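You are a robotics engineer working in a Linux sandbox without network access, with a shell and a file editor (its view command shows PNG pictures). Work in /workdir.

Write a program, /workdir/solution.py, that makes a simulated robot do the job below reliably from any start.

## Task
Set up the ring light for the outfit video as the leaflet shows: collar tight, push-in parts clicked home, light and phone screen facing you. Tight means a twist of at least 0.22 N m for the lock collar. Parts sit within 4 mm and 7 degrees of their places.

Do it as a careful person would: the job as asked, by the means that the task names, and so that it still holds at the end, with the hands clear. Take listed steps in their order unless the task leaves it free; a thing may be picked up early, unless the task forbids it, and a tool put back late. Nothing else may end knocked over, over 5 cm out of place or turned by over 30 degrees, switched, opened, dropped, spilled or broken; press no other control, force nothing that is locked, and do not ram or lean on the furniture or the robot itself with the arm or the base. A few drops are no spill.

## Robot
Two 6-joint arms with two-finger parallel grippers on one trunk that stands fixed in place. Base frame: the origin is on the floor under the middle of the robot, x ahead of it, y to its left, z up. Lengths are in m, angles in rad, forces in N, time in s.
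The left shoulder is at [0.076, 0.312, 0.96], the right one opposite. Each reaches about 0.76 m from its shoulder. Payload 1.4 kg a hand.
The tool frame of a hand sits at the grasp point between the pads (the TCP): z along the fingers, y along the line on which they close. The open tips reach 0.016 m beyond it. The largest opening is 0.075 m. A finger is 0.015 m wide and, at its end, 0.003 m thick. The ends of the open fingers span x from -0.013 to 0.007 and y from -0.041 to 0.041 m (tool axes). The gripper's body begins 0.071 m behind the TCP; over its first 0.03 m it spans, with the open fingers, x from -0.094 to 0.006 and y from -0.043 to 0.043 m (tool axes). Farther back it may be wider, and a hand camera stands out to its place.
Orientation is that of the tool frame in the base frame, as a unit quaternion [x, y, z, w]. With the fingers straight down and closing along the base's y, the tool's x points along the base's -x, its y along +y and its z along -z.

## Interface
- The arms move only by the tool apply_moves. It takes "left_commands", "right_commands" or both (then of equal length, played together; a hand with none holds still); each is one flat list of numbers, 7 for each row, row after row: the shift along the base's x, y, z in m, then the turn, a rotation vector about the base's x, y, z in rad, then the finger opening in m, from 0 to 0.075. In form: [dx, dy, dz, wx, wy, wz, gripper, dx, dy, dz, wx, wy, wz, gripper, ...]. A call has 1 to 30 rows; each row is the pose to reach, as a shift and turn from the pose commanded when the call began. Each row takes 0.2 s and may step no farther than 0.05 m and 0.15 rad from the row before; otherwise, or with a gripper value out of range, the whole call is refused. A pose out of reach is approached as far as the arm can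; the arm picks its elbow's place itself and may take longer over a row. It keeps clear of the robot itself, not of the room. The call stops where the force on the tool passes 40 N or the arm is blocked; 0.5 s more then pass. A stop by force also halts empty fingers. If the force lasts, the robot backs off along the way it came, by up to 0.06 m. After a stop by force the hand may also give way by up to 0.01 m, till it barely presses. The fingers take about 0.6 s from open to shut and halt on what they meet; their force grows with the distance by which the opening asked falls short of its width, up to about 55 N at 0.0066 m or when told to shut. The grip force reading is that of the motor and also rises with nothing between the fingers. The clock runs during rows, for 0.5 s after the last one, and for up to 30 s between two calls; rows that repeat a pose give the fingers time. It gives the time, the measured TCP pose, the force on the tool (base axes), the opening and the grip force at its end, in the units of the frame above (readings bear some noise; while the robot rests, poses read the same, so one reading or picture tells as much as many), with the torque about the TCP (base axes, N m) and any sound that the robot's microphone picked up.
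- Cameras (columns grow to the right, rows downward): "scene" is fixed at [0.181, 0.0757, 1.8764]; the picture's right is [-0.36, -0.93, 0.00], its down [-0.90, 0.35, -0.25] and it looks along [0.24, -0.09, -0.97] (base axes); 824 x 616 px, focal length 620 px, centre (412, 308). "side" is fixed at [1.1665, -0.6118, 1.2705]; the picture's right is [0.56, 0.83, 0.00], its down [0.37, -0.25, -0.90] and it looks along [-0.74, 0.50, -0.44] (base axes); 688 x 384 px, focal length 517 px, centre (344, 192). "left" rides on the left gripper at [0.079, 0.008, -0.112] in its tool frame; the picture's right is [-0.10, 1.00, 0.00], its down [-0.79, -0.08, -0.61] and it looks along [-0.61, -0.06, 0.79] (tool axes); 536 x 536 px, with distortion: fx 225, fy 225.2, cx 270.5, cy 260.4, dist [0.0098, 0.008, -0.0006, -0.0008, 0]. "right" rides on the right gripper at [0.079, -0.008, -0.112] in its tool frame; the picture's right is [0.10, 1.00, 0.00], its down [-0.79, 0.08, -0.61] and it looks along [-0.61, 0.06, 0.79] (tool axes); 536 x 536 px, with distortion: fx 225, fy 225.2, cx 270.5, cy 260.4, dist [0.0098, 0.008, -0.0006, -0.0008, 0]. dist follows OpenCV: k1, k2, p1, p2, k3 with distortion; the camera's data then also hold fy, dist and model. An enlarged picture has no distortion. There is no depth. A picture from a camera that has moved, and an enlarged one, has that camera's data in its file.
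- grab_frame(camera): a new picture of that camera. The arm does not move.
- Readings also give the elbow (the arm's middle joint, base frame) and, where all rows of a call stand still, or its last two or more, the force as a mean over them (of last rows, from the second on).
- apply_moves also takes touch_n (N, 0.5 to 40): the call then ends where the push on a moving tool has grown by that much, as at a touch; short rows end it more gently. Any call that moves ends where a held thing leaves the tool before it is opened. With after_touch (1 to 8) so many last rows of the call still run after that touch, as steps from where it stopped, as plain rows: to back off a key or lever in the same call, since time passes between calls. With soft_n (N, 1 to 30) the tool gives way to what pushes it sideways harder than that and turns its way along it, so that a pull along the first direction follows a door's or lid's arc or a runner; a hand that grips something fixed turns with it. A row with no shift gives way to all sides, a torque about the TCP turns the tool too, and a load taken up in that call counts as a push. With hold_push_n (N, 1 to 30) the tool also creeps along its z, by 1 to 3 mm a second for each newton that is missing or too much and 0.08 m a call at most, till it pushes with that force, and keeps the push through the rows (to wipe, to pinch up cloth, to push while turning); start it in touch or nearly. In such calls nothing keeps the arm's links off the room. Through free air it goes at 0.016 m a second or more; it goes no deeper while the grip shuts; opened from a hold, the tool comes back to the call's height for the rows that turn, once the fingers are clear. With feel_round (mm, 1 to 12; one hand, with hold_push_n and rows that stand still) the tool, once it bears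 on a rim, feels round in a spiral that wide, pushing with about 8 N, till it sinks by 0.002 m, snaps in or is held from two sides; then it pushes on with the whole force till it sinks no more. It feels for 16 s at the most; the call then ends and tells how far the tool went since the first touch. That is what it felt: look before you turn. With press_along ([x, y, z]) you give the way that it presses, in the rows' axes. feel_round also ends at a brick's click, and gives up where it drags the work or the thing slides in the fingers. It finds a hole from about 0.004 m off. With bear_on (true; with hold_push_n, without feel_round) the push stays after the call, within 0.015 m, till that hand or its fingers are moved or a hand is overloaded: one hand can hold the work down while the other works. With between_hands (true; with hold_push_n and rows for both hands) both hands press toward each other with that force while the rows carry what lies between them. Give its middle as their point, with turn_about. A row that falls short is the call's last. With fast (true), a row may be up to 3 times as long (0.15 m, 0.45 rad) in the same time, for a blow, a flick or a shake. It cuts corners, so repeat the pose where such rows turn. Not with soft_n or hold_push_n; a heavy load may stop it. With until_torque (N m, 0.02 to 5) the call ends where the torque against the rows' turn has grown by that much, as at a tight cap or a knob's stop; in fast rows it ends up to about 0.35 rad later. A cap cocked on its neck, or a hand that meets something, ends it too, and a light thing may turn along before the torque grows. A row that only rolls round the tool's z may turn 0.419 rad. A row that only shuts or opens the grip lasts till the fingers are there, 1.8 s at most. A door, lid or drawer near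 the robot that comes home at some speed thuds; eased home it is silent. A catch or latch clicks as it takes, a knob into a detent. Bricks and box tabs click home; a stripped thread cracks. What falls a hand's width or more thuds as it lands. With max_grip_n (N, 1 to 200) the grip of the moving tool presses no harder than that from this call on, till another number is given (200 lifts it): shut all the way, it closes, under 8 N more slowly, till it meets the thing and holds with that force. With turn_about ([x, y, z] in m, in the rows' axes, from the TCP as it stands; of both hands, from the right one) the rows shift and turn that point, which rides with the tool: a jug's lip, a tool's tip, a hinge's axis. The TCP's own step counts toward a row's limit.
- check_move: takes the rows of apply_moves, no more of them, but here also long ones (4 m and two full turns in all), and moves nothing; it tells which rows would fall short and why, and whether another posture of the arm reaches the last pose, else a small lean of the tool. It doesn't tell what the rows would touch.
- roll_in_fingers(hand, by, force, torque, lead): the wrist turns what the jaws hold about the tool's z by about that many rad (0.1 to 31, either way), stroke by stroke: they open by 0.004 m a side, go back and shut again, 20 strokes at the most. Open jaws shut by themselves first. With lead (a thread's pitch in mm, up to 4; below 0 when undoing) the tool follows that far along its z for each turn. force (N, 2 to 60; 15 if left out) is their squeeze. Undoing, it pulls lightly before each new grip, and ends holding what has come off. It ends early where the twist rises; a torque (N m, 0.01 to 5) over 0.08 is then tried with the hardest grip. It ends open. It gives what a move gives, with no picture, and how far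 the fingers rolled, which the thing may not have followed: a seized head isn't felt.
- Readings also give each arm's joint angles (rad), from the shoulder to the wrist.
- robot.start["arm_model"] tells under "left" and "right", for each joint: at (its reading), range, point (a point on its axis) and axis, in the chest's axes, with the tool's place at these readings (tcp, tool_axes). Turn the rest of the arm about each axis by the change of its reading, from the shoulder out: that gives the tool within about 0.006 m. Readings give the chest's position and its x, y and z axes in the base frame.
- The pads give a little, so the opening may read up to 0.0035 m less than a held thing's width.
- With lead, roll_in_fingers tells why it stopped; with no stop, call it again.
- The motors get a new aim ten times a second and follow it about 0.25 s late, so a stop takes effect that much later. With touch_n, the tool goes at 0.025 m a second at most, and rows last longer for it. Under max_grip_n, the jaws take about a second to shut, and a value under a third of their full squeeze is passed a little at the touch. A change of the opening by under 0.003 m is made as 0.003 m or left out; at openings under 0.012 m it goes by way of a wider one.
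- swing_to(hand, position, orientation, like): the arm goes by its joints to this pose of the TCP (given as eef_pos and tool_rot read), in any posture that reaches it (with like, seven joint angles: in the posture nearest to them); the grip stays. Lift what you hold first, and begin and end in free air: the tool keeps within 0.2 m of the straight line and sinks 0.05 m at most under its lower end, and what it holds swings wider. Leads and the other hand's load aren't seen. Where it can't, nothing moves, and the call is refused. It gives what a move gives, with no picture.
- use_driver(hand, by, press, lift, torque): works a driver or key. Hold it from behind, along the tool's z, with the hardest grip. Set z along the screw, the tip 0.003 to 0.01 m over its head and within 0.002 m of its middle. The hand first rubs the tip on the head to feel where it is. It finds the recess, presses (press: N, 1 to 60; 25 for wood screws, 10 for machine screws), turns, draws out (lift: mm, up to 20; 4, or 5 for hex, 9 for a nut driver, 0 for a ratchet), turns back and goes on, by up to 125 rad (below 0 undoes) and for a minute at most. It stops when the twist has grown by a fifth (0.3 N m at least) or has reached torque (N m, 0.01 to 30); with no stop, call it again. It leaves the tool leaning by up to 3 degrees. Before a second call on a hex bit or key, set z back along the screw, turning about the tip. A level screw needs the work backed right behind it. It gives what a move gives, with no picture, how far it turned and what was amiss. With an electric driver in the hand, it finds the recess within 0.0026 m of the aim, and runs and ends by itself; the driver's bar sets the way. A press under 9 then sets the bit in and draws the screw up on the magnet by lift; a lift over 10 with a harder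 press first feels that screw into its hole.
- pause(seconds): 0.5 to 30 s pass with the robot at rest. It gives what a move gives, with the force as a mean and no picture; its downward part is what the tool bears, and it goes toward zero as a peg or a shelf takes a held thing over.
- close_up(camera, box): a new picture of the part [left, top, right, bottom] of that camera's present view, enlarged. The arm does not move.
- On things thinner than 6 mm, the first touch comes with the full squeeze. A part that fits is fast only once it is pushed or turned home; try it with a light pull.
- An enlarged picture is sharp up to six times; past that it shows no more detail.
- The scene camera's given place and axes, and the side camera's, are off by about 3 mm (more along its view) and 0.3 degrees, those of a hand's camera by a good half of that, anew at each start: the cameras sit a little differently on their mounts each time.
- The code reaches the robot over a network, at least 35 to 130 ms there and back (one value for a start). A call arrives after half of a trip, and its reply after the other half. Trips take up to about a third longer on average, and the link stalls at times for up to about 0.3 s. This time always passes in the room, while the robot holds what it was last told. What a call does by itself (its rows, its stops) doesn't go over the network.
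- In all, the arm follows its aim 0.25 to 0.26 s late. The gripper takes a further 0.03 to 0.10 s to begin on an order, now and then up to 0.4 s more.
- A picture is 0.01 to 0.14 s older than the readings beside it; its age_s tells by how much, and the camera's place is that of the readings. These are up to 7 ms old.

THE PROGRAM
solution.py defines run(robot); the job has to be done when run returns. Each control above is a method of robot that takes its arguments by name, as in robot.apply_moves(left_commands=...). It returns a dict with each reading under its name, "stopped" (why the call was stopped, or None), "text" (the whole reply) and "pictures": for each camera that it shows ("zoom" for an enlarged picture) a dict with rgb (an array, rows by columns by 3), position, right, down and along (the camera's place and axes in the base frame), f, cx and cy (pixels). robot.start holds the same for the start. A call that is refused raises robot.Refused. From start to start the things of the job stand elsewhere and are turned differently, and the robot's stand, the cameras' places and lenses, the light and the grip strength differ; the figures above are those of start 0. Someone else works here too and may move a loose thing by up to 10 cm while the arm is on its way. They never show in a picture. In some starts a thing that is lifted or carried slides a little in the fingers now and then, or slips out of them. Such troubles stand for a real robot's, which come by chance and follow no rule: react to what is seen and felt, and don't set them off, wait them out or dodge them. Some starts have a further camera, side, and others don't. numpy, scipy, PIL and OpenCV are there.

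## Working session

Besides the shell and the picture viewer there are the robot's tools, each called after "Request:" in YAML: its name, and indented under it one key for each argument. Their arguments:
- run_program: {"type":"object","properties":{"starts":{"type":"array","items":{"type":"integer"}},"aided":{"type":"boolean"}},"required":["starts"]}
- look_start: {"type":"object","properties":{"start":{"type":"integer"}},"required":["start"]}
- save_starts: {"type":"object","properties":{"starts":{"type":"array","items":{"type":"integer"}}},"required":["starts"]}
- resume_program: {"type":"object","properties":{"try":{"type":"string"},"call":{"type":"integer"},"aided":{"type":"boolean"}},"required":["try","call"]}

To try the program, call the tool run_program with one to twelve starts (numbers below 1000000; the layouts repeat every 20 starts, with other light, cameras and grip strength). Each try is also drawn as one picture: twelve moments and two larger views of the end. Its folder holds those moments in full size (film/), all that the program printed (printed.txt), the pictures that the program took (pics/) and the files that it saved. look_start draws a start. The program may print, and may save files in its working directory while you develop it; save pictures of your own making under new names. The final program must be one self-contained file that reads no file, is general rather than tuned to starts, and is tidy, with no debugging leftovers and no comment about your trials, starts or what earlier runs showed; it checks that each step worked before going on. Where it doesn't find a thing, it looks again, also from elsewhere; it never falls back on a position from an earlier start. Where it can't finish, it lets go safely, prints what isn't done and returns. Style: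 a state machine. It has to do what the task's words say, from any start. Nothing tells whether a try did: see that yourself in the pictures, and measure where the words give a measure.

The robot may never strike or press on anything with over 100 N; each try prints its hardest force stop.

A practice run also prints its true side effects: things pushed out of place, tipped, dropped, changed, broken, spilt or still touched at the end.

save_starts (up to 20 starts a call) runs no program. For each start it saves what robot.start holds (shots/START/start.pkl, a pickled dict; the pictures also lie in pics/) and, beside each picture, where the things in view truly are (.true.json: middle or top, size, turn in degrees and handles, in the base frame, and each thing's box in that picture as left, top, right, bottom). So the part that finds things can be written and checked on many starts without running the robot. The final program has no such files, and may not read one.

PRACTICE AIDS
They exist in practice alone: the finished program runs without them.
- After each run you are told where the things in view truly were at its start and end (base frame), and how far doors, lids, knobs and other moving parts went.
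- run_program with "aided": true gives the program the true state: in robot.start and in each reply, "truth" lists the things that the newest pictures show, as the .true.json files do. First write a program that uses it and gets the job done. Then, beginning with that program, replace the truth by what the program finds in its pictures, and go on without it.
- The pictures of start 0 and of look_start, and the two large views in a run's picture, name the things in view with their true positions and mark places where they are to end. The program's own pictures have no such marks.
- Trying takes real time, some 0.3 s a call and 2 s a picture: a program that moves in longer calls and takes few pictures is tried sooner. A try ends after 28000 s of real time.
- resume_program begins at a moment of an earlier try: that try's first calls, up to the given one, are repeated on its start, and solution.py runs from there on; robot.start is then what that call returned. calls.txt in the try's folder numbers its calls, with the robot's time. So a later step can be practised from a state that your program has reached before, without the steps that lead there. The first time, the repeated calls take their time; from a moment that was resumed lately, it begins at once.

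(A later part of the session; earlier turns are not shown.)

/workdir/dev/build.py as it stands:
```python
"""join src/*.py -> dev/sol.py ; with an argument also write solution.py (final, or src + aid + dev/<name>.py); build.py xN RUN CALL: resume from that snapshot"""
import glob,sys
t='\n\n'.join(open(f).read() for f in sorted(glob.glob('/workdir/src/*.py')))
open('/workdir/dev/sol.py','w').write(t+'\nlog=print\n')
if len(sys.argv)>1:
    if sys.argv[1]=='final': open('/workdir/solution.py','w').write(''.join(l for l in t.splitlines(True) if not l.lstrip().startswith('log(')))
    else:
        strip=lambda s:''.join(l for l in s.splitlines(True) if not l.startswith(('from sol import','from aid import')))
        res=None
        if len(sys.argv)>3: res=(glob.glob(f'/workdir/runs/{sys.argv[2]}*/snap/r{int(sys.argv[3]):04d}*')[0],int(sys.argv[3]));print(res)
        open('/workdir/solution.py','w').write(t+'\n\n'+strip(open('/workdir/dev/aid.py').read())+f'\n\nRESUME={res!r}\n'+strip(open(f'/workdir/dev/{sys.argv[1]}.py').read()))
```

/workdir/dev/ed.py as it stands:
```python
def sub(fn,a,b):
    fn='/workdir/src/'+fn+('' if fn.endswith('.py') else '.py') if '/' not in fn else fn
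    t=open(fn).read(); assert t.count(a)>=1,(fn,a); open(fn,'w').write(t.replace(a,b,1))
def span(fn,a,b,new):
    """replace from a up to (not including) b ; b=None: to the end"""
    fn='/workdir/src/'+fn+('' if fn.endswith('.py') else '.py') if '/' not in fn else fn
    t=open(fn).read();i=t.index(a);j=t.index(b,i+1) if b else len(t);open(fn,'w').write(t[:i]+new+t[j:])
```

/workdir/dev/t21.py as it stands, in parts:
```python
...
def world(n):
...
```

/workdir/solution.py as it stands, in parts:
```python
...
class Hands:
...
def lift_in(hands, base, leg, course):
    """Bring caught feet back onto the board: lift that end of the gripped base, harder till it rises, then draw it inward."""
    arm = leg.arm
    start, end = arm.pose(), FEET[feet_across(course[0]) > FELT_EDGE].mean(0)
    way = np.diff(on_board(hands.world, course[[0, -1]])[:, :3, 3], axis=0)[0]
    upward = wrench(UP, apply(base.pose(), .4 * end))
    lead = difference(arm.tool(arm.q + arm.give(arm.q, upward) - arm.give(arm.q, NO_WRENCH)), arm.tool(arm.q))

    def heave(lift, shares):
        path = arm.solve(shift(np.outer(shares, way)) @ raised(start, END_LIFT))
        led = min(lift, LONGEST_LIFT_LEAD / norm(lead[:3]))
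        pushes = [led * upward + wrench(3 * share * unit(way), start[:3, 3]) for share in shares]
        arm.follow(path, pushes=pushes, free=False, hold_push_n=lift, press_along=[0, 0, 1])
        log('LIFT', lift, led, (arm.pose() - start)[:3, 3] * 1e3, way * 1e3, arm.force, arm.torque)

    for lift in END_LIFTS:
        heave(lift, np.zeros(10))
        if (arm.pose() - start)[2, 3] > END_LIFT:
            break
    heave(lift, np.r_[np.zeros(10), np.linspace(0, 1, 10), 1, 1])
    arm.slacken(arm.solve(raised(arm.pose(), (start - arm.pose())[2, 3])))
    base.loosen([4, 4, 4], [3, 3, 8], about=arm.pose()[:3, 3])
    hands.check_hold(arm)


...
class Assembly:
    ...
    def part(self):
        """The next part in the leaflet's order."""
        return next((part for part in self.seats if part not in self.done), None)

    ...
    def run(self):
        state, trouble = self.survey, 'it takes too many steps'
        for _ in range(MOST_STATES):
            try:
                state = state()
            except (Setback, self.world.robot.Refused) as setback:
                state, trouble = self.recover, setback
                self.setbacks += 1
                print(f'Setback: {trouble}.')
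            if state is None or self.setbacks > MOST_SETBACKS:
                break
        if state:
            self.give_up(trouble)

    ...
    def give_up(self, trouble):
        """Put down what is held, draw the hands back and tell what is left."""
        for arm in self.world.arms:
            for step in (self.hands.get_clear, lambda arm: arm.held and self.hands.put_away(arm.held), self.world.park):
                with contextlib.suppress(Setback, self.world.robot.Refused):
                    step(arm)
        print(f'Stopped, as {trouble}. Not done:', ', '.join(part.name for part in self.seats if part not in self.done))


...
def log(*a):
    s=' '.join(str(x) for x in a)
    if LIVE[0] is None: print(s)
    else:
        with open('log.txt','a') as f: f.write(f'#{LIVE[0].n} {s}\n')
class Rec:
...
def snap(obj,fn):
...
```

```bash
cd /workdir; cat runs/044_start69/log.txt | cut -c1-260
```

```text
#55 STATE place_base battery t 96.6 wall 0
#56   move left 20 travel grip at [513. 112. 821.] short [-0.6  0.6 -0.6] 0.7deg F [-5.  3.  0.] w46.4
#57   left base ok  q0.70 s0 n590 moved [ 0.8  0.9 -1.8] 0.3deg err [-1.7  3.   2.6] cpu0.2
#58   move left 5 line grip at [533. 110. 797.] short [2.3 0.1 0.6] 0.5deg F [-6.  2.  1.] w46.4
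#59   left base ok  q0.71 s0 n569 moved [-0.6 -0.5 -0.2] 0.1deg err [-1.9  2.8  2.6] cpu0.1
#60   move left 5 line grip at [549. 110. 780.] short [0.6 0.6 0.7] 0.3deg F [-4.  2.  2.] w46.4
#60   settle [ 0.79  0.47  1.12  4.98 -0.21  2.22] [0 0 0 1 1 0] [ 0.    0.   -0.   -3.71 -5.29  0.  ]
#61   move left 2 settle grip at [550. 111. 781.] short [-0.5 -0.4 -1.2] 0.2deg F [-3.  2.  1.] w46.4
#61   settle [-0.59 -0.08 -0.51  2.2   6.47 -1.7 ] [0 0 0 0 1 1] [ 0.    0.   -0.    0.    3.12  5.09]
#63   move left 10 heave lift_in at [552. 112. 786.] short [-1.9 -0.3  0.8] 0.3deg F [ -0.  -0. -13.] w30.8 push [0. 0. 7.] {'hold_push_n': 8.0, 'press_along': [0, 0, 1]}
#63 LIFT 8.0 6.802492037586631 [1.93 0.33 5.04] [-36.68  -0.22  -0.  ] [ -0.1  -0.1 -12.9] [ 0.29 -0.35  0.02]
#64   move left 10 heave lift_in at [552. 111. 787.] short [-1.7  0.7 -0.2] 0.1deg F [  3.   0. -13.] w30.8 push [0. 0. 7.] {'hold_push_n': 10.0, 'press_along': [0, 0, 1]}
#64 LIFT 10.0 6.802492037586631 [ 1.91 -0.26  6.23] [-36.68  -0.22  -0.  ] [  2.7   0.1 -13.4] [ 0.25 -0.36  0.04]
#65   move left 22 heave lift_in at [515. 115. 794.] short [-1.1 -2.2 -6.6] 1.3deg F [  6.  -2. -13.] w30.6 push [-3. -0.  7.] {'hold_push_n': 10.0, 'press_along': [0, 0, 1]}
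#65 LIFT 10.0 6.802492037586631 [-35.24   3.41  12.54] [-36.68  -0.22  -0.  ] [  5.5  -2.2 -12.9] [ 0.32 -0.41  0.06]
#67   left base ok  q0.72 s0 n517 moved [-0.7 -2.5 -2.8] 2.4deg err [-2.3  3.1  1.9] cpu0.3
#70   move left 8 line let_go at [480. 114. 831.] short [-1.7  0.2  0.1] 0.2deg F [ 4. -1. -2.] w48.6
#71   left base ok  q0.69 s1 n590 moved [-0.6 -1.5  2.8] 0.5deg err [-3.6  2.4  0.7] cpu0.3
#72   move left 20 travel park at [ 237.  466. 1117.] short [0.9 0.3 0.4] 0.7deg F [ 2. -1. -0.] w48.6
#73   scene board ok  q0.60 s0 n551 moved [-1.1  0.5 -0.5] 0.2deg cpu0.3
#74   scene board ok  q0.58 s1 n637 moved [-0.  -0.4 -0.6] 0.1deg cpu0.2
#74 STATE survey battery t 128.6 wall 47
#75   scene base ok  q0.73 s2 n649 moved [0.6 0.2 2.3] 0.1deg err [-3.4  2.6  1.2] cpu0.2
#76   scene ring light ok  q0.53 s0 n381 moved [-1.4  0.6 -0.1] 0.1deg err [-3.1  4.3  0.4] cpu0.4
#77   scene phone ok  q0.63 s0 n442 moved [-1.6  0.6  0.1] 0.3deg err [-3.2  4.1 -0.1] cpu0.3
#78   scene cradle ok  q0.70 s0 n447 moved [-1.4  0.4 -0.8] 0.1deg err [-4.1  4.1 -0.5] cpu0.1
#79   scene crossbar ok  q0.65 s0 n631 moved [-2.1 -1.4 -0.7] 0.7deg err [-3.   3.3  3.7] cpu0.4
#80   scene battery ok  q0.74 s1 n680 moved [-0.1  1.   3. ] 0.1deg err [-2.9  3.4  3.8] cpu0.1
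#81   scene second battery ok  q0.74 s0 n680 moved [0.2 0.7 1.6] 0.1deg err [-4.2  1.1  1.8] cpu0.1
#82   scene remote ok  q0.67 s0 n284 moved [-0.2  0.2  0.5] 0.2deg err [-3.7  1.7  0.6] cpu0.3
#83   scene collar ok  q0.60 s0 n406 moved [-0.8  0.2 -1.1] 0.2deg err [-3.9  1.5  1.5] cpu0.1
#84   scene knob ok  q0.70 s0 n164 moved [-0.3  0.4  0.6] 0.6deg err [-3.2  1.7  0.8] cpu0.0
#85   scene windshield ok  q0.71 s0 n179 moved [0.  0.2 0.3] 0.3deg err [-3.2  1.7  0.2] cpu0.1
#86   scene microphone ok  q0.64 s0 n303 moved [-0.1  0.7  0.9] 0.5deg err [-3.   2.5  1.1] cpu0.2
#86 END wall 60
```

```bash
cd /workdir/dev; python build.py x9 043_start77 59; echo "1 2 18" > stop.txt
```

```text
('/workdir/runs/043_start77/snap/r0059_place_base.pkl', 59)
```

Request:
resume_program:
  try: "043_start77"
  call: 59
  aided: true

```text
start 77: the program ran to its end; ended at 128 s after 18 calls; force stops 0; side effects: none; picture: runs/045_start77/film.png
truly, at the start (base frame, m): light stand base middle [0.492, -0.043, 0.792], turned -178.0 degrees; shutter remote middle [0.672, -0.389, 0.755], turned -83.0 degrees; crossbar middle [0.433, 0.22, 0.75], turned -90.0 degrees; phone middle [0.535, 0.295, 0.8], turned -90.0 degrees; battery pack middle [0.577, -0.508, 0.738], turned -87.0 degrees; battery pack middle [0.448, -0.202, 0.742], turned 176.0 degrees; dimmer knob middle [0.366, -0.324, 0.729], turned 151.0 degrees; lock collar middle [0.725, -0.266, 0.735], turned -148.0 degrees; ring light middle [0.655, 0.25, 0.82], turned -90.0 degrees; phone cradle middle [0.536, 0.165, 0.768], turned -90.0 degrees; microphone middle [0.715, -0.33, 0.74], turned -16.0 degrees; microphone windshield middle [0.454, -0.42, 0.747], turned -50.0 degrees; beige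 felt board middle [0.555, -0.05, 0.731], turned -90.0 degrees
truly, at the end (base frame, m): light stand base middle [0.52, -0.053, 0.793], turned -178.0 degrees; shutter remote middle [0.672, -0.389, 0.755], turned -83.0 degrees; crossbar middle [0.433, 0.22, 0.75], turned -90.0 degrees; phone middle [0.535, 0.295, 0.8], turned -90.0 degrees; battery pack middle [0.577, -0.508, 0.738], turned -87.0 degrees; battery pack middle [0.448, -0.202, 0.742], turned 176.0 degrees; dimmer knob middle [0.366, -0.324, 0.729], turned 151.0 degrees; lock collar middle [0.725, -0.266, 0.735], turned -148.0 degrees; ring light middle [0.655, 0.25, 0.82], turned -90.0 degrees; phone cradle middle [0.536, 0.165, 0.768], turned -90.0 degrees; microphone middle [0.489, -0.327, 0.74], turned -90.0 degrees; microphone windshield middle [0.454, -0.42, 0.747], turned -50.0 degrees
```

```bash
cd /workdir; cat runs/045_start77/log.txt | cut -c1-260
```

```text
#59 STATE place_base battery t 97.6 wall 0
#60   move right 13 travel grip at [458. -90. 820.] short [ 3.6 -0.4  3.2] 0.8deg F [-3. -3. -0.] w47.4
#61   right base ok  q0.69 s0 n560 moved [ 0.5 -0.3 -0.9] 0.2deg err [ 2.  -1.9  3.9] cpu0.2
#62   move right 5 line grip at [483. -88. 799.] short [-0.  -0.1 -0.9] 0.2deg F [ 1. -1.  1.] w47.4
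#63   right base ok  q0.68 s0 n512 moved [-0.2 -0.2 -0.3] 0.1deg err [ 2.  -1.9  3.8] cpu0.1
#64   move right 5 line grip at [498. -90. 781.] short [0.  0.3 1.1] 0.1deg F [-5. -2.  2.] w47.4
#64   settle [ 0.15  0.46  1.36 -0.36 -1.33  0.63] [0 0 0 1 0 0] [ 0.    0.    0.   -3.71  0.    0.  ]
#66   move right 10 heave lift_in at [494. -92. 785.] short [4.1 1.  1.7] 1.8deg F [  0.   2. -13.] w30.4 push [0. 0. 8.] {'hold_push_n': 8.0, 'press_along': [0, 0, 1]}
#66 LIFT 8.0 8.0 [-4.4  -0.75  4.06] [40.02 -0.11 -0.01] [  0.    1.5 -13. ] [-0.22 -0.08 -0.07]
#67   move right 10 heave lift_in at [493. -92. 791.] short [ 4.5  1.  -3.7] 1.7deg F [  2.   1. -14.] w30.4 push [ 0.  0. 10.] {'hold_push_n': 10.0, 'press_along': [0, 0, 1]}
#67 LIFT 10.0 10.0 [-4.53 -1.03  9.69] [40.02 -0.11 -0.01] [  2.2   1.4 -13.8] [-0.32 -0.14 -0.1 ]
#68   move right 22 heave lift_in at [533. -95. 810.] short [  4.4   3.5 -22.9] 2.6deg F [  1.   1. -12.] w30.4 push [ 3. -0. 10.] {'hold_push_n': 10.0, 'press_along': [0, 0, 1]}
#68 LIFT 10.0 10.0 [35.37 -3.74 28.5 ] [40.02 -0.11 -0.01] [  0.9   1.  -12.4] [-0.5   0.02 -0.05]
#70   right base ok  q0.69 s1 n478 moved [-2.5 -1.1 -1.7] 4.6deg err [ 1. -1.  3.] cpu0.3
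#73   move right 8 line let_go at [ 496. -101.  828.] short [-1.8  0.5  0.9] 0.1deg F [ 3.  1. -1.] w48.3
#74   right base ok  q0.70 s1 n566 moved [-0.2 -0.4  3.6] 0.3deg err [ 0.1 -2.5  0.7] cpu0.3
#75   move right 21 travel park at [ 232. -465. 1121.] short [ 3.6 -2.2 -3.6] 1.0deg F [1. 1. 1.] w48.3
#76   scene board ok  q0.65 s0 n495 moved [ 0.2  0.2 -0.6] 0.1deg cpu0.2
#77   scene board ok  q0.55 s1 n627 moved [-0.1 -0.5 -0.6] 0.1deg cpu0.2
#77 END wall 39
```

```bash
cd /workdir/dev; cat > /tmp/e.py <<'EOF'
from ed import *
sub('i_slide','heave(lift, np.r_[np.zeros(10), np.linspace(0, 1, 10), 1, 1])','heave(lift, np.r_[np.zeros(6), np.linspace(0, 1, 9), 1])')
sub('k_job',"""            except (Setback, self.world.robot.Refused) as setback:
                state, trouble""","""            except Exception as setback:
                log(traceback.format_exc() if not isinstance(setback, Setback) else f'SETBACK {setback} in {[f.name for f in traceback.extract_tb(setback.__traceback__)][1:]}')
                state, trouble""")
sub('k_job',"with contextlib.suppress(Setback, self.world.robot.Refused):","with contextlib.suppress(Exception):")
sub('k_job',"""            try:
                state = state()
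""","""            log(STATE_HOOK(self, state))
            try:
                state = state()
""")
EOF
./py /tmp/e.py; cat > x10.py <<'EOF'
T0=[0]
def STATE_HOOK(A,state):
    w=A.world
    if state.__name__ not in('choose','tick_off'): snap((A,state.__name__),'r%04d_%s'%(w.robot.n,state.__name__))
    return 'STATE %s %s t %s wall %.0f'%(state.__name__,A.part.name if A.part else '',w.robot.moved.get('clock'),time.time()-T0[0])
def run(robot):
    T0[0]=time.time();Assembly(Rec(robot)).run();log('END wall %.0f'%(time.time()-T0[0]))
EOF
python build.py x10; grep -n "open(" ../solution.py; cd ../src; cat c_world.py | sed -n 1,344p
```

```text
2767:        with open('log.txt','a') as f: f.write(f'#{LIVE[0].n} {s}\n')
2780:                with open('raw.txt','a') as g: g.write(f'#{s.n} {name} '+' | '.join(l for l in r['text'].split('\n') if not l.startswith(('truth','chest')))+'\n')
2799:    with open('snap/'+fn+'.pkl','wb') as f: P(f).dump(obj)
2803:    return U(open(fn,'rb')).load()
2837:        with open('moves.pkl','ab') as f: pickle.dump((LIVE[0].n,self.side,free and not r,*before,np.array(path),self.q.copy(),self.drag.copy()),f)
# ---------------------------------------------------------------------------------------------------------------------
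# What is known: one Kalman filter over the arms' errors, the cameras' mounts and the things' poses

class Filter:
    def __init__(self):
        self.cov = np.zeros((0, 0))
        self.members = []

    def join(self, member, spread):
        start = len(self.cov)
        self.cov = np.pad(self.cov, (0, len(spread)))
        self.members.append(member)
        member.slot = slice(start, len(self.cov))
        self.renew(member.slot, spread)

    def renew(self, slot, spread, keep=0.):
        self.cov[slot] *= keep
        self.cov[:, slot] *= keep
        self.cov[slot, slot] += np.diag(np.square(spread)) * (1 - keep ** 2)

    def rows(self, node, other, about):
        """How the state moves node against other, as a twist about a point."""
        rows = np.zeros((6, len(self.cov)))
        for frame, sign in ((node, 1), (other, -1)):
            while frame:
                rows[:, frame.slot] += sign * frame.twists()
                frame = frame.parent
        return adjoint(shift(-about)) @ rows

    def spread(self, node, other, about):
        rows = self.rows(node, other, about)
        return rows @ self.cov @ rows.T

    def learn(self, node, other, T, about, weight, pull=0.):
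        """Take in that node was measured at T, given other's present pose, with this information on its twist."""
        before = other.pose() if other else np.eye(4)
        total = np.zeros(len(self.cov))
        for _ in range(3):
            moved = (other.pose() if other else np.eye(4)) @ inv(before)
            centre, back = apply(moved, about), np.kron(np.eye(2), moved[:3, :3].T)
            rows = back @ self.rows(node, other, centre)
            miss = back @ untwist(moved @ T @ inv(node.pose()), centre) + rows @ total
            gain = self.cov @ rows.T @ np.linalg.inv(np.eye(6) + weight @ rows @ self.cov @ rows.T)
            step = gain @ (pull + weight @ miss) - total
            total += step
            for member in self.members:
                member.correct(step[member.slot])
        self.cov -= gain @ weight @ rows @ self.cov
        self.cov = (self.cov + self.cov.T) / 2


class Frame:
    """A pose that is carried by a parent (None: the room) and estimated."""

    def __init__(self, state, parent, local, spread):
        self.state, self.parent, self.local = state, parent, local
        state.join(self, spread)

    def pose(self):
        return self.parent.pose() @ self.local if self.parent else self.local

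    def twists(self):
        return adjoint(self.pose())

    def correct(self, step):
        self.local = self.local @ twist(step)

    def hang_on(self, parent):
        """Let another frame carry it from now on."""
        T = self.pose()
        change = np.eye(len(self.state.cov))
        change[self.slot] = adjoint(inv(T)) @ self.state.rows(self, parent, ORIGIN)
        self.state.cov = change @ self.state.cov @ change.T
        self.parent, self.local = parent, inv(parent.pose()) @ T if parent else T


class Thing(Frame):
    known = examined = False
    moves = 0

    def __init__(self, state, name, kind):
        super().__init__(state, None, np.eye(4), np.zeros(6))
        self.name, self.kind, self.shape = name, kind, kind.shape

    def middle(self):
        return apply(self.pose(), self.shape.middle)

    def near(self, other):
        return norm(self.middle() - other.middle()) < .16 + other.shape.radius

    def carrier(self):
        """The arm that holds it or what it sits on, if any."""
        frame = self.parent
        while isinstance(frame, Thing):
            frame = frame.parent
        return frame

    def rides_on(self, other):
        return self.parent is other or isinstance(self.parent, Thing) and self.parent.rides_on(other)

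    def loosen(self, mm, degrees, axes=None, about=None):
        """Allow that it has moved by about so much, along and about these axes (the room's if none are given)."""
        frame = np.eye(4) if axes is None else axes.copy()
        frame[:3, 3] = self.middle() if about is None else about
        A = adjoint(inv(self.pose()) @ frame) * np.r_[np.ones(3) * mm * MM, np.ones(3) * np.radians(degrees)]
        self.state.cov[self.slot, self.slot] += A @ A.T

    def jolt(self, mm):
        """Allow that any point of it has moved by about so much."""
        self.loosen(mm, np.degrees(self.shape.sway(mm)), self.pose())

    def spin_toward(self, direction):
        """Choose a round thing's frame so that its x axis leans this way."""
        if self.kind.round:
            x, y = direction @ self.pose()[:3, :2]
            spin = turn(2, np.arctan2(y, x))
            self.local = self.local @ spin
            self.state.cov[self.slot] = adjoint(spin.T) @ self.state.cov[self.slot]
            self.state.cov[:, self.slot] = self.state.cov[:, self.slot] @ adjoint(spin)

    def allow(self, move, about):
        """Allow that it has made about this move, a twist about a point."""
        local = adjoint(inv(self.pose()) @ shift(about)) @ move
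        self.state.cov[self.slot, self.slot] += np.outer(local, local)

    def put(self, T, mm, degrees, parent=None):
        """Forget where it was and take it to be at T."""
        self.parent, self.local, self.known = parent, inv(parent.pose()) @ T if parent else T, True
        self.state.renew(self.slot, np.zeros(6))
        self.loosen(mm, degrees)

    def tie(self, other, T, mm, degrees, axes=None, about=None):
        """Take in that it lies at T, as far as these spreads go (inf: no word on that direction)."""
        A = np.kron(np.eye(2), np.eye(3) if axes is None else axes[:3, :3])
        A = A / np.r_[np.ones(3) * mm * MM, np.ones(3) * np.radians(degrees)]
        self.state.learn(self, other, T, self.middle() if about is None else about, A @ A.T)


# ---------------------------------------------------------------------------------------------------------------------
# Pictures: fitting a model's edges

NEAREST = .05
FEW_POINTS = 25


class View:
    """A picture with its camera's pose."""

    def __init__(self, picture, camera):
        self.rgb, self.camera, self.T = picture['rgb'], camera, camera.pose()
        self.f, self.centre = float(picture['f']), np.array([picture['cx'], picture['cy']], float)
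        self.size = np.array(self.rgb.shape[1::-1])
        self.soft = cv2.GaussianBlur(self.rgb.astype('f4'), (0, 0), .9) + 25
        self.fields = {}

    def project(self, points):
        local = apply(inv(self.T), points)
        depth = np.maximum(local[..., 2], 1e-3)
        return local[..., :2] / depth[..., None] * self.f + self.centre, depth

    def crop(self, T, edges):
        """The pieces of a shape's edges that lie in the picture and not too near the lens, and which edges have one."""
        local = apply(inv(self.T) @ T, edges)
        flat, depth = local[..., :2] * self.f + self.centre * local[..., 2:], local[..., 2:]
        a, b = np.moveaxis(np.concatenate([flat, self.size * depth - flat, depth - NEAREST], -1), 1, 0)
        cuts = a / np.where(a == b, 1e-9, a - b)
        shares = np.c_[np.where(a < 0, cuts, 0).max(1), np.where(b < 0, cuts, 1).min(1)]
        within = (np.maximum(a, b) > 0).all(1) & (shares[:, 0] < shares[:, 1])
        return (edges[:, :1] + shares[..., None] * np.diff(edges, axis=1))[within], within

    def rays(self, pixels):
        flat = (np.asarray(pixels, float) - self.centre) / self.f
        return np.insert(flat, 2, 1, -1) @ self.T[:3, :3].T

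    def sample(self, pixels):
        pixels = (pixels - .5).astype('f4')
        return cv2.remap(self.soft, pixels[..., 0], pixels[..., 1], cv2.INTER_LINEAR, borderMode=cv2.BORDER_REPLICATE)

    def directions(self, shrink):
        """Edge directions as doubled angles, in a picture shrunk by this factor."""
        if shrink not in self.fields:
            small = cv2.resize(np.log(self.soft), None, fx=1 / shrink, fy=1 / shrink, interpolation=cv2.INTER_AREA)
            gx, gy = cv2.Sobel(small, -1, 1, 0) / 8, cv2.Sobel(small, -1, 0, 1) / 8
            xx, yy, xy = (gx * gx).mean(2), (gy * gy).mean(2), (gx * gy).mean(2)
            strength = np.sqrt(xx + yy) + 1e-6
            self.fields[shrink] = np.dstack([xx - yy, 2 * xy]) / (strength * (strength + .025))[..., None]
        return self.fields[shrink]


class Outline:
    """Points on the edges of a shape that a view shows."""

    def __init__(self, view, shape, T, screens=(), most=400):
        self.view = view
        eye = apply(inv(T), view.T[:3, 3])
        left, right = (shape.normals @ eye > shape.offsets)[shape.sides.T]
        shown = (left != right) | (left & shape.sharp)
        ends, within = view.crop(T, shape.vertices[shape.edges[shown]])
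        left = left[shown][within]
        pixels, depths = view.project(apply(T, ends))
        spans = pixels[:, 1] - pixels[:, 0]
        lengths = norm(spans)
        totals = np.cumsum(lengths)
        self.step = max(3., lengths.sum() / (most * 1.7))
        marks = np.arange(self.step / 2, lengths.sum(), self.step)
        k = np.searchsorted(totals, marks).clip(None, len(totals) - 1)
        share = (totals[k] - marks) / lengths[k]
        weights = np.c_[share, 1 - share] / depths[k]
        points = (ends[k] * weights[..., None]).sum(1) / weights.sum(1, keepdims=True)
        placed = apply(T, points)
        at, depth = view.project(placed)
        keep = np.flatnonzero(((at > 4) & (at < view.size - 4)).all(1))
        keep = keep[shape.cast(eye, points[keep])[0] > 1 - .4 * MM / norm(points[keep] - eye)]
        self.unscreened = len(keep)
        for screen, place in screens:
            if len(keep):
                keep = keep[~screen.hides(place, view.T[:3, 3], placed[keep])]
        k = k[keep]
        along = unit(spans[k]) * np.where(left[k], 1, -1)[:, None]
        self.points, self.pixels, self.normals = points[keep], at[keep], np.c_[-along[:, 1], along[:, 0]]
        self.count = len(keep)
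        self.scale = view.f * MM / depth[keep].mean() if len(keep) else 1.

    def offsets(self, T, about):
        """How far the points lie along their normals with the shape at T, and how a twist changes that."""
        view, placed = self.view, apply(T, self.points)
        local = apply(inv(view.T), placed)
        depth = local[:, 2:].clip(1e-3)
        flat = local[:, :2] / depth
        slope = (np.c_[self.normals, -(self.normals * flat).sum(1)] * view.f / depth) @ view.T[:3, :3].T
        return ((flat * view.f + view.centre - self.pixels) * self.normals).sum(1), np.c_[slope, cross(placed - about, slope)]

    def search(self, reach):
        """Find the picture's four best edges of the right direction along each normal."""
        steps = np.arange(-reach - 2, reach + 3.)
        line = self.pixels[:, None] + self.normals[:, None] * steps[:, None]
        lanes = [self.view.sample(line + self.normals[:, None, ::-1] * [side, -side]) for side in (-2, 0, 2)]
        mean = sum(lanes) / 3
        across = np.sqrt(((mean[:, 2:] - mean[:, :-2]) ** 2).mean(2)) / 2
        along = np.sqrt(((lanes[2] - lanes[0]) ** 2).mean(2))[:, 2:-2] / 4
        before, here, after = across[:, :-2], across[:, 1:-1], across[:, 2:]
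        halo = cv2.dilate(across, np.ones((1, 9), 'u1'))[:, 1:-1]
        power = (here - 1.5 * along - .15 * halo - .3).clip(0) * (here > before) * (here >= after) / mean[:, 2:-2].mean(2)
        places = steps[2:-2] + (.5 * (after - before) / np.maximum(2 * here - before - after, 1e-6)).clip(-1, 1)
        best = np.argsort(-power, 1)[:, :4]
        self.places, self.powers = np.take_along_axis(places, best, 1), np.take_along_axis(power / (power + .02), best, 1)

    def match(self, offsets, blur):
        """The way to the edge that each point belongs to, and how sure that is."""
        ways = self.places - offsets[:, None]
        weights = self.powers * np.exp(-.5 * (ways / blur) ** 2)
        total = weights.sum(1)
        return (weights * ways).sum(1) / (total + 1e-9), total / (total + .2)

    def slide(self, reach):
        """The shift in the picture that lays the points best on its edges, and how well."""
        shrink = int(np.clip(round(reach / 16), 1, max(1, np.ptp(self.pixels, axis=0).max() // 25)))
        n = int(np.ceil(reach / shrink))
        field = np.pad(self.view.directions(shrink), ((n + 1, n + 1), (n + 1, n + 1), (0, 0)))
        stride = max(1, self.count * n * n // 100000)
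        (u, v), (x, y) = (self.pixels[::stride] / shrink + 1).astype(int).T, self.normals[::stride].T
        windows = np.lib.stride_tricks.sliding_window_view(field, (2 * n + 1, 2 * n + 1), (0, 1))[v, u]
        score = np.einsum('ncij,nc->ij', windows, np.c_[x * x - y * y, 2 * x * y].astype('f4')) / len(x)
        moves = np.arange(-n, n + 1)
        score *= 1 - .15 * (moves[:, None] ** 2 + moves ** 2) / n ** 2
        i, j = np.unravel_index(score.argmax(), score.shape)
        return np.array([moves[j], moves[i]]) * shrink, score[i, j]


@dataclass
class Fit:
    T: np.ndarray
    about: np.ndarray
    outline: Outline
    sure: np.ndarray
    weight: np.ndarray
    pull: np.ndarray
    surprise: float

    @property
    def quality(self):
        return self.sure.mean()

    @property
    def merit(self):
        return self.quality - .004 * self.surprise


def refine(view, shape, start, expected, cov, screens, blur):
    """Draw the shape from start onto the picture's edges, held by what was expected of it."""
    T, about = start, apply(expected, shape.middle)
    prior = np.linalg.inv(cov + 1e-12 * np.eye(6))
    while True:
        outline = Outline(view, shape, T, screens)
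        if outline.count < FEW_POINTS:
            return None
        finest = max(1., .25 * outline.scale)
        last = blur <= finest
        blur = max(blur, finest)
        outline.search(int(2.5 * blur) + 2)
        trust = min(outline.step / 40, 30 / outline.count)
        for stage in np.repeat(np.maximum(blur * np.array([1, .75, .5]), finest), 2):
            offsets, slopes = outline.offsets(T, about)
            ways, sure = outline.match(offsets, stage)
            weighted = slopes.T * sure * trust / stage ** 2
            away = untwist(T @ inv(expected), about)
            step = np.linalg.solve(weighted @ slopes + prior, weighted @ ways - prior @ away)
            T = twist(step, about) @ T
        if last:
            return Fit(T, about, outline, sure, weighted @ slopes, weighted @ (ways - slopes @ step), away @ prior @ away)
        blur /= 2.2


def spread_matrix(mm, degrees):
    return np.diag(np.square(np.r_[np.ones(3) * mm * MM, np.ones(3) * np.radians(degrees)]))


def fit_shape(view, shape, T, cov, screens=()):
    """The best fit of a shape that is expected at T, with this covariance of its twist about its middle."""
    about = apply(T, shape.middle)
    outline = Outline(view, shape, T, screens)
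    if outline.count < FEW_POINTS:
        return None
    slopes = outline.offsets(T, about)[1]
    moments = slopes.T @ slopes / outline.count
    doubt = np.sqrt(2 * np.trace(moments @ cov))
    moves = np.linalg.lstsq(outline.normals, slopes, rcond=1e-3)[0]
    gain = cov @ moves.T @ np.linalg.inv(moves @ cov @ moves.T + np.eye(2))
    values, vectors = np.linalg.eigh(cov - gain @ moves @ cov)
    root = vectors * np.sqrt(values.clip(0))
    values, vectors = np.linalg.eigh(root.T @ moments @ root)
    choices = [np.outer(shares, root @ vectors[:, k]) for k, shares in ((-1, (0, -.9, .9, -1.8, 1.8)), (-2, (0, -1.3, 1.3)))
               if values[k] > 2 ** 2]
    starts = []
    for ways in itertools.product(*choices):
        guess = twist(sum(ways, np.zeros(6)), about) @ T
        trial = Outline(view, shape, guess, screens, 200)
        if trial.count >= FEW_POINTS:
            move, score = trial.slide(min(2.5 * doubt + 2, 220))
            starts.append((score, twist(gain @ move, about) @ guess))
    blur = np.clip(np.sqrt(values.clip(0).sum()), 2, 8)
    fits = [refine(view, shape, guess, T, cov, screens, blur) for _, guess in sorted(starts, key=lambda s: -s[0])[:3]]
    fits.append(refine(view, shape, T, T, cov, screens, np.clip(doubt, 2, 10)))
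    return max(filter(None, fits), key=lambda fit: fit.merit, default=None)
```

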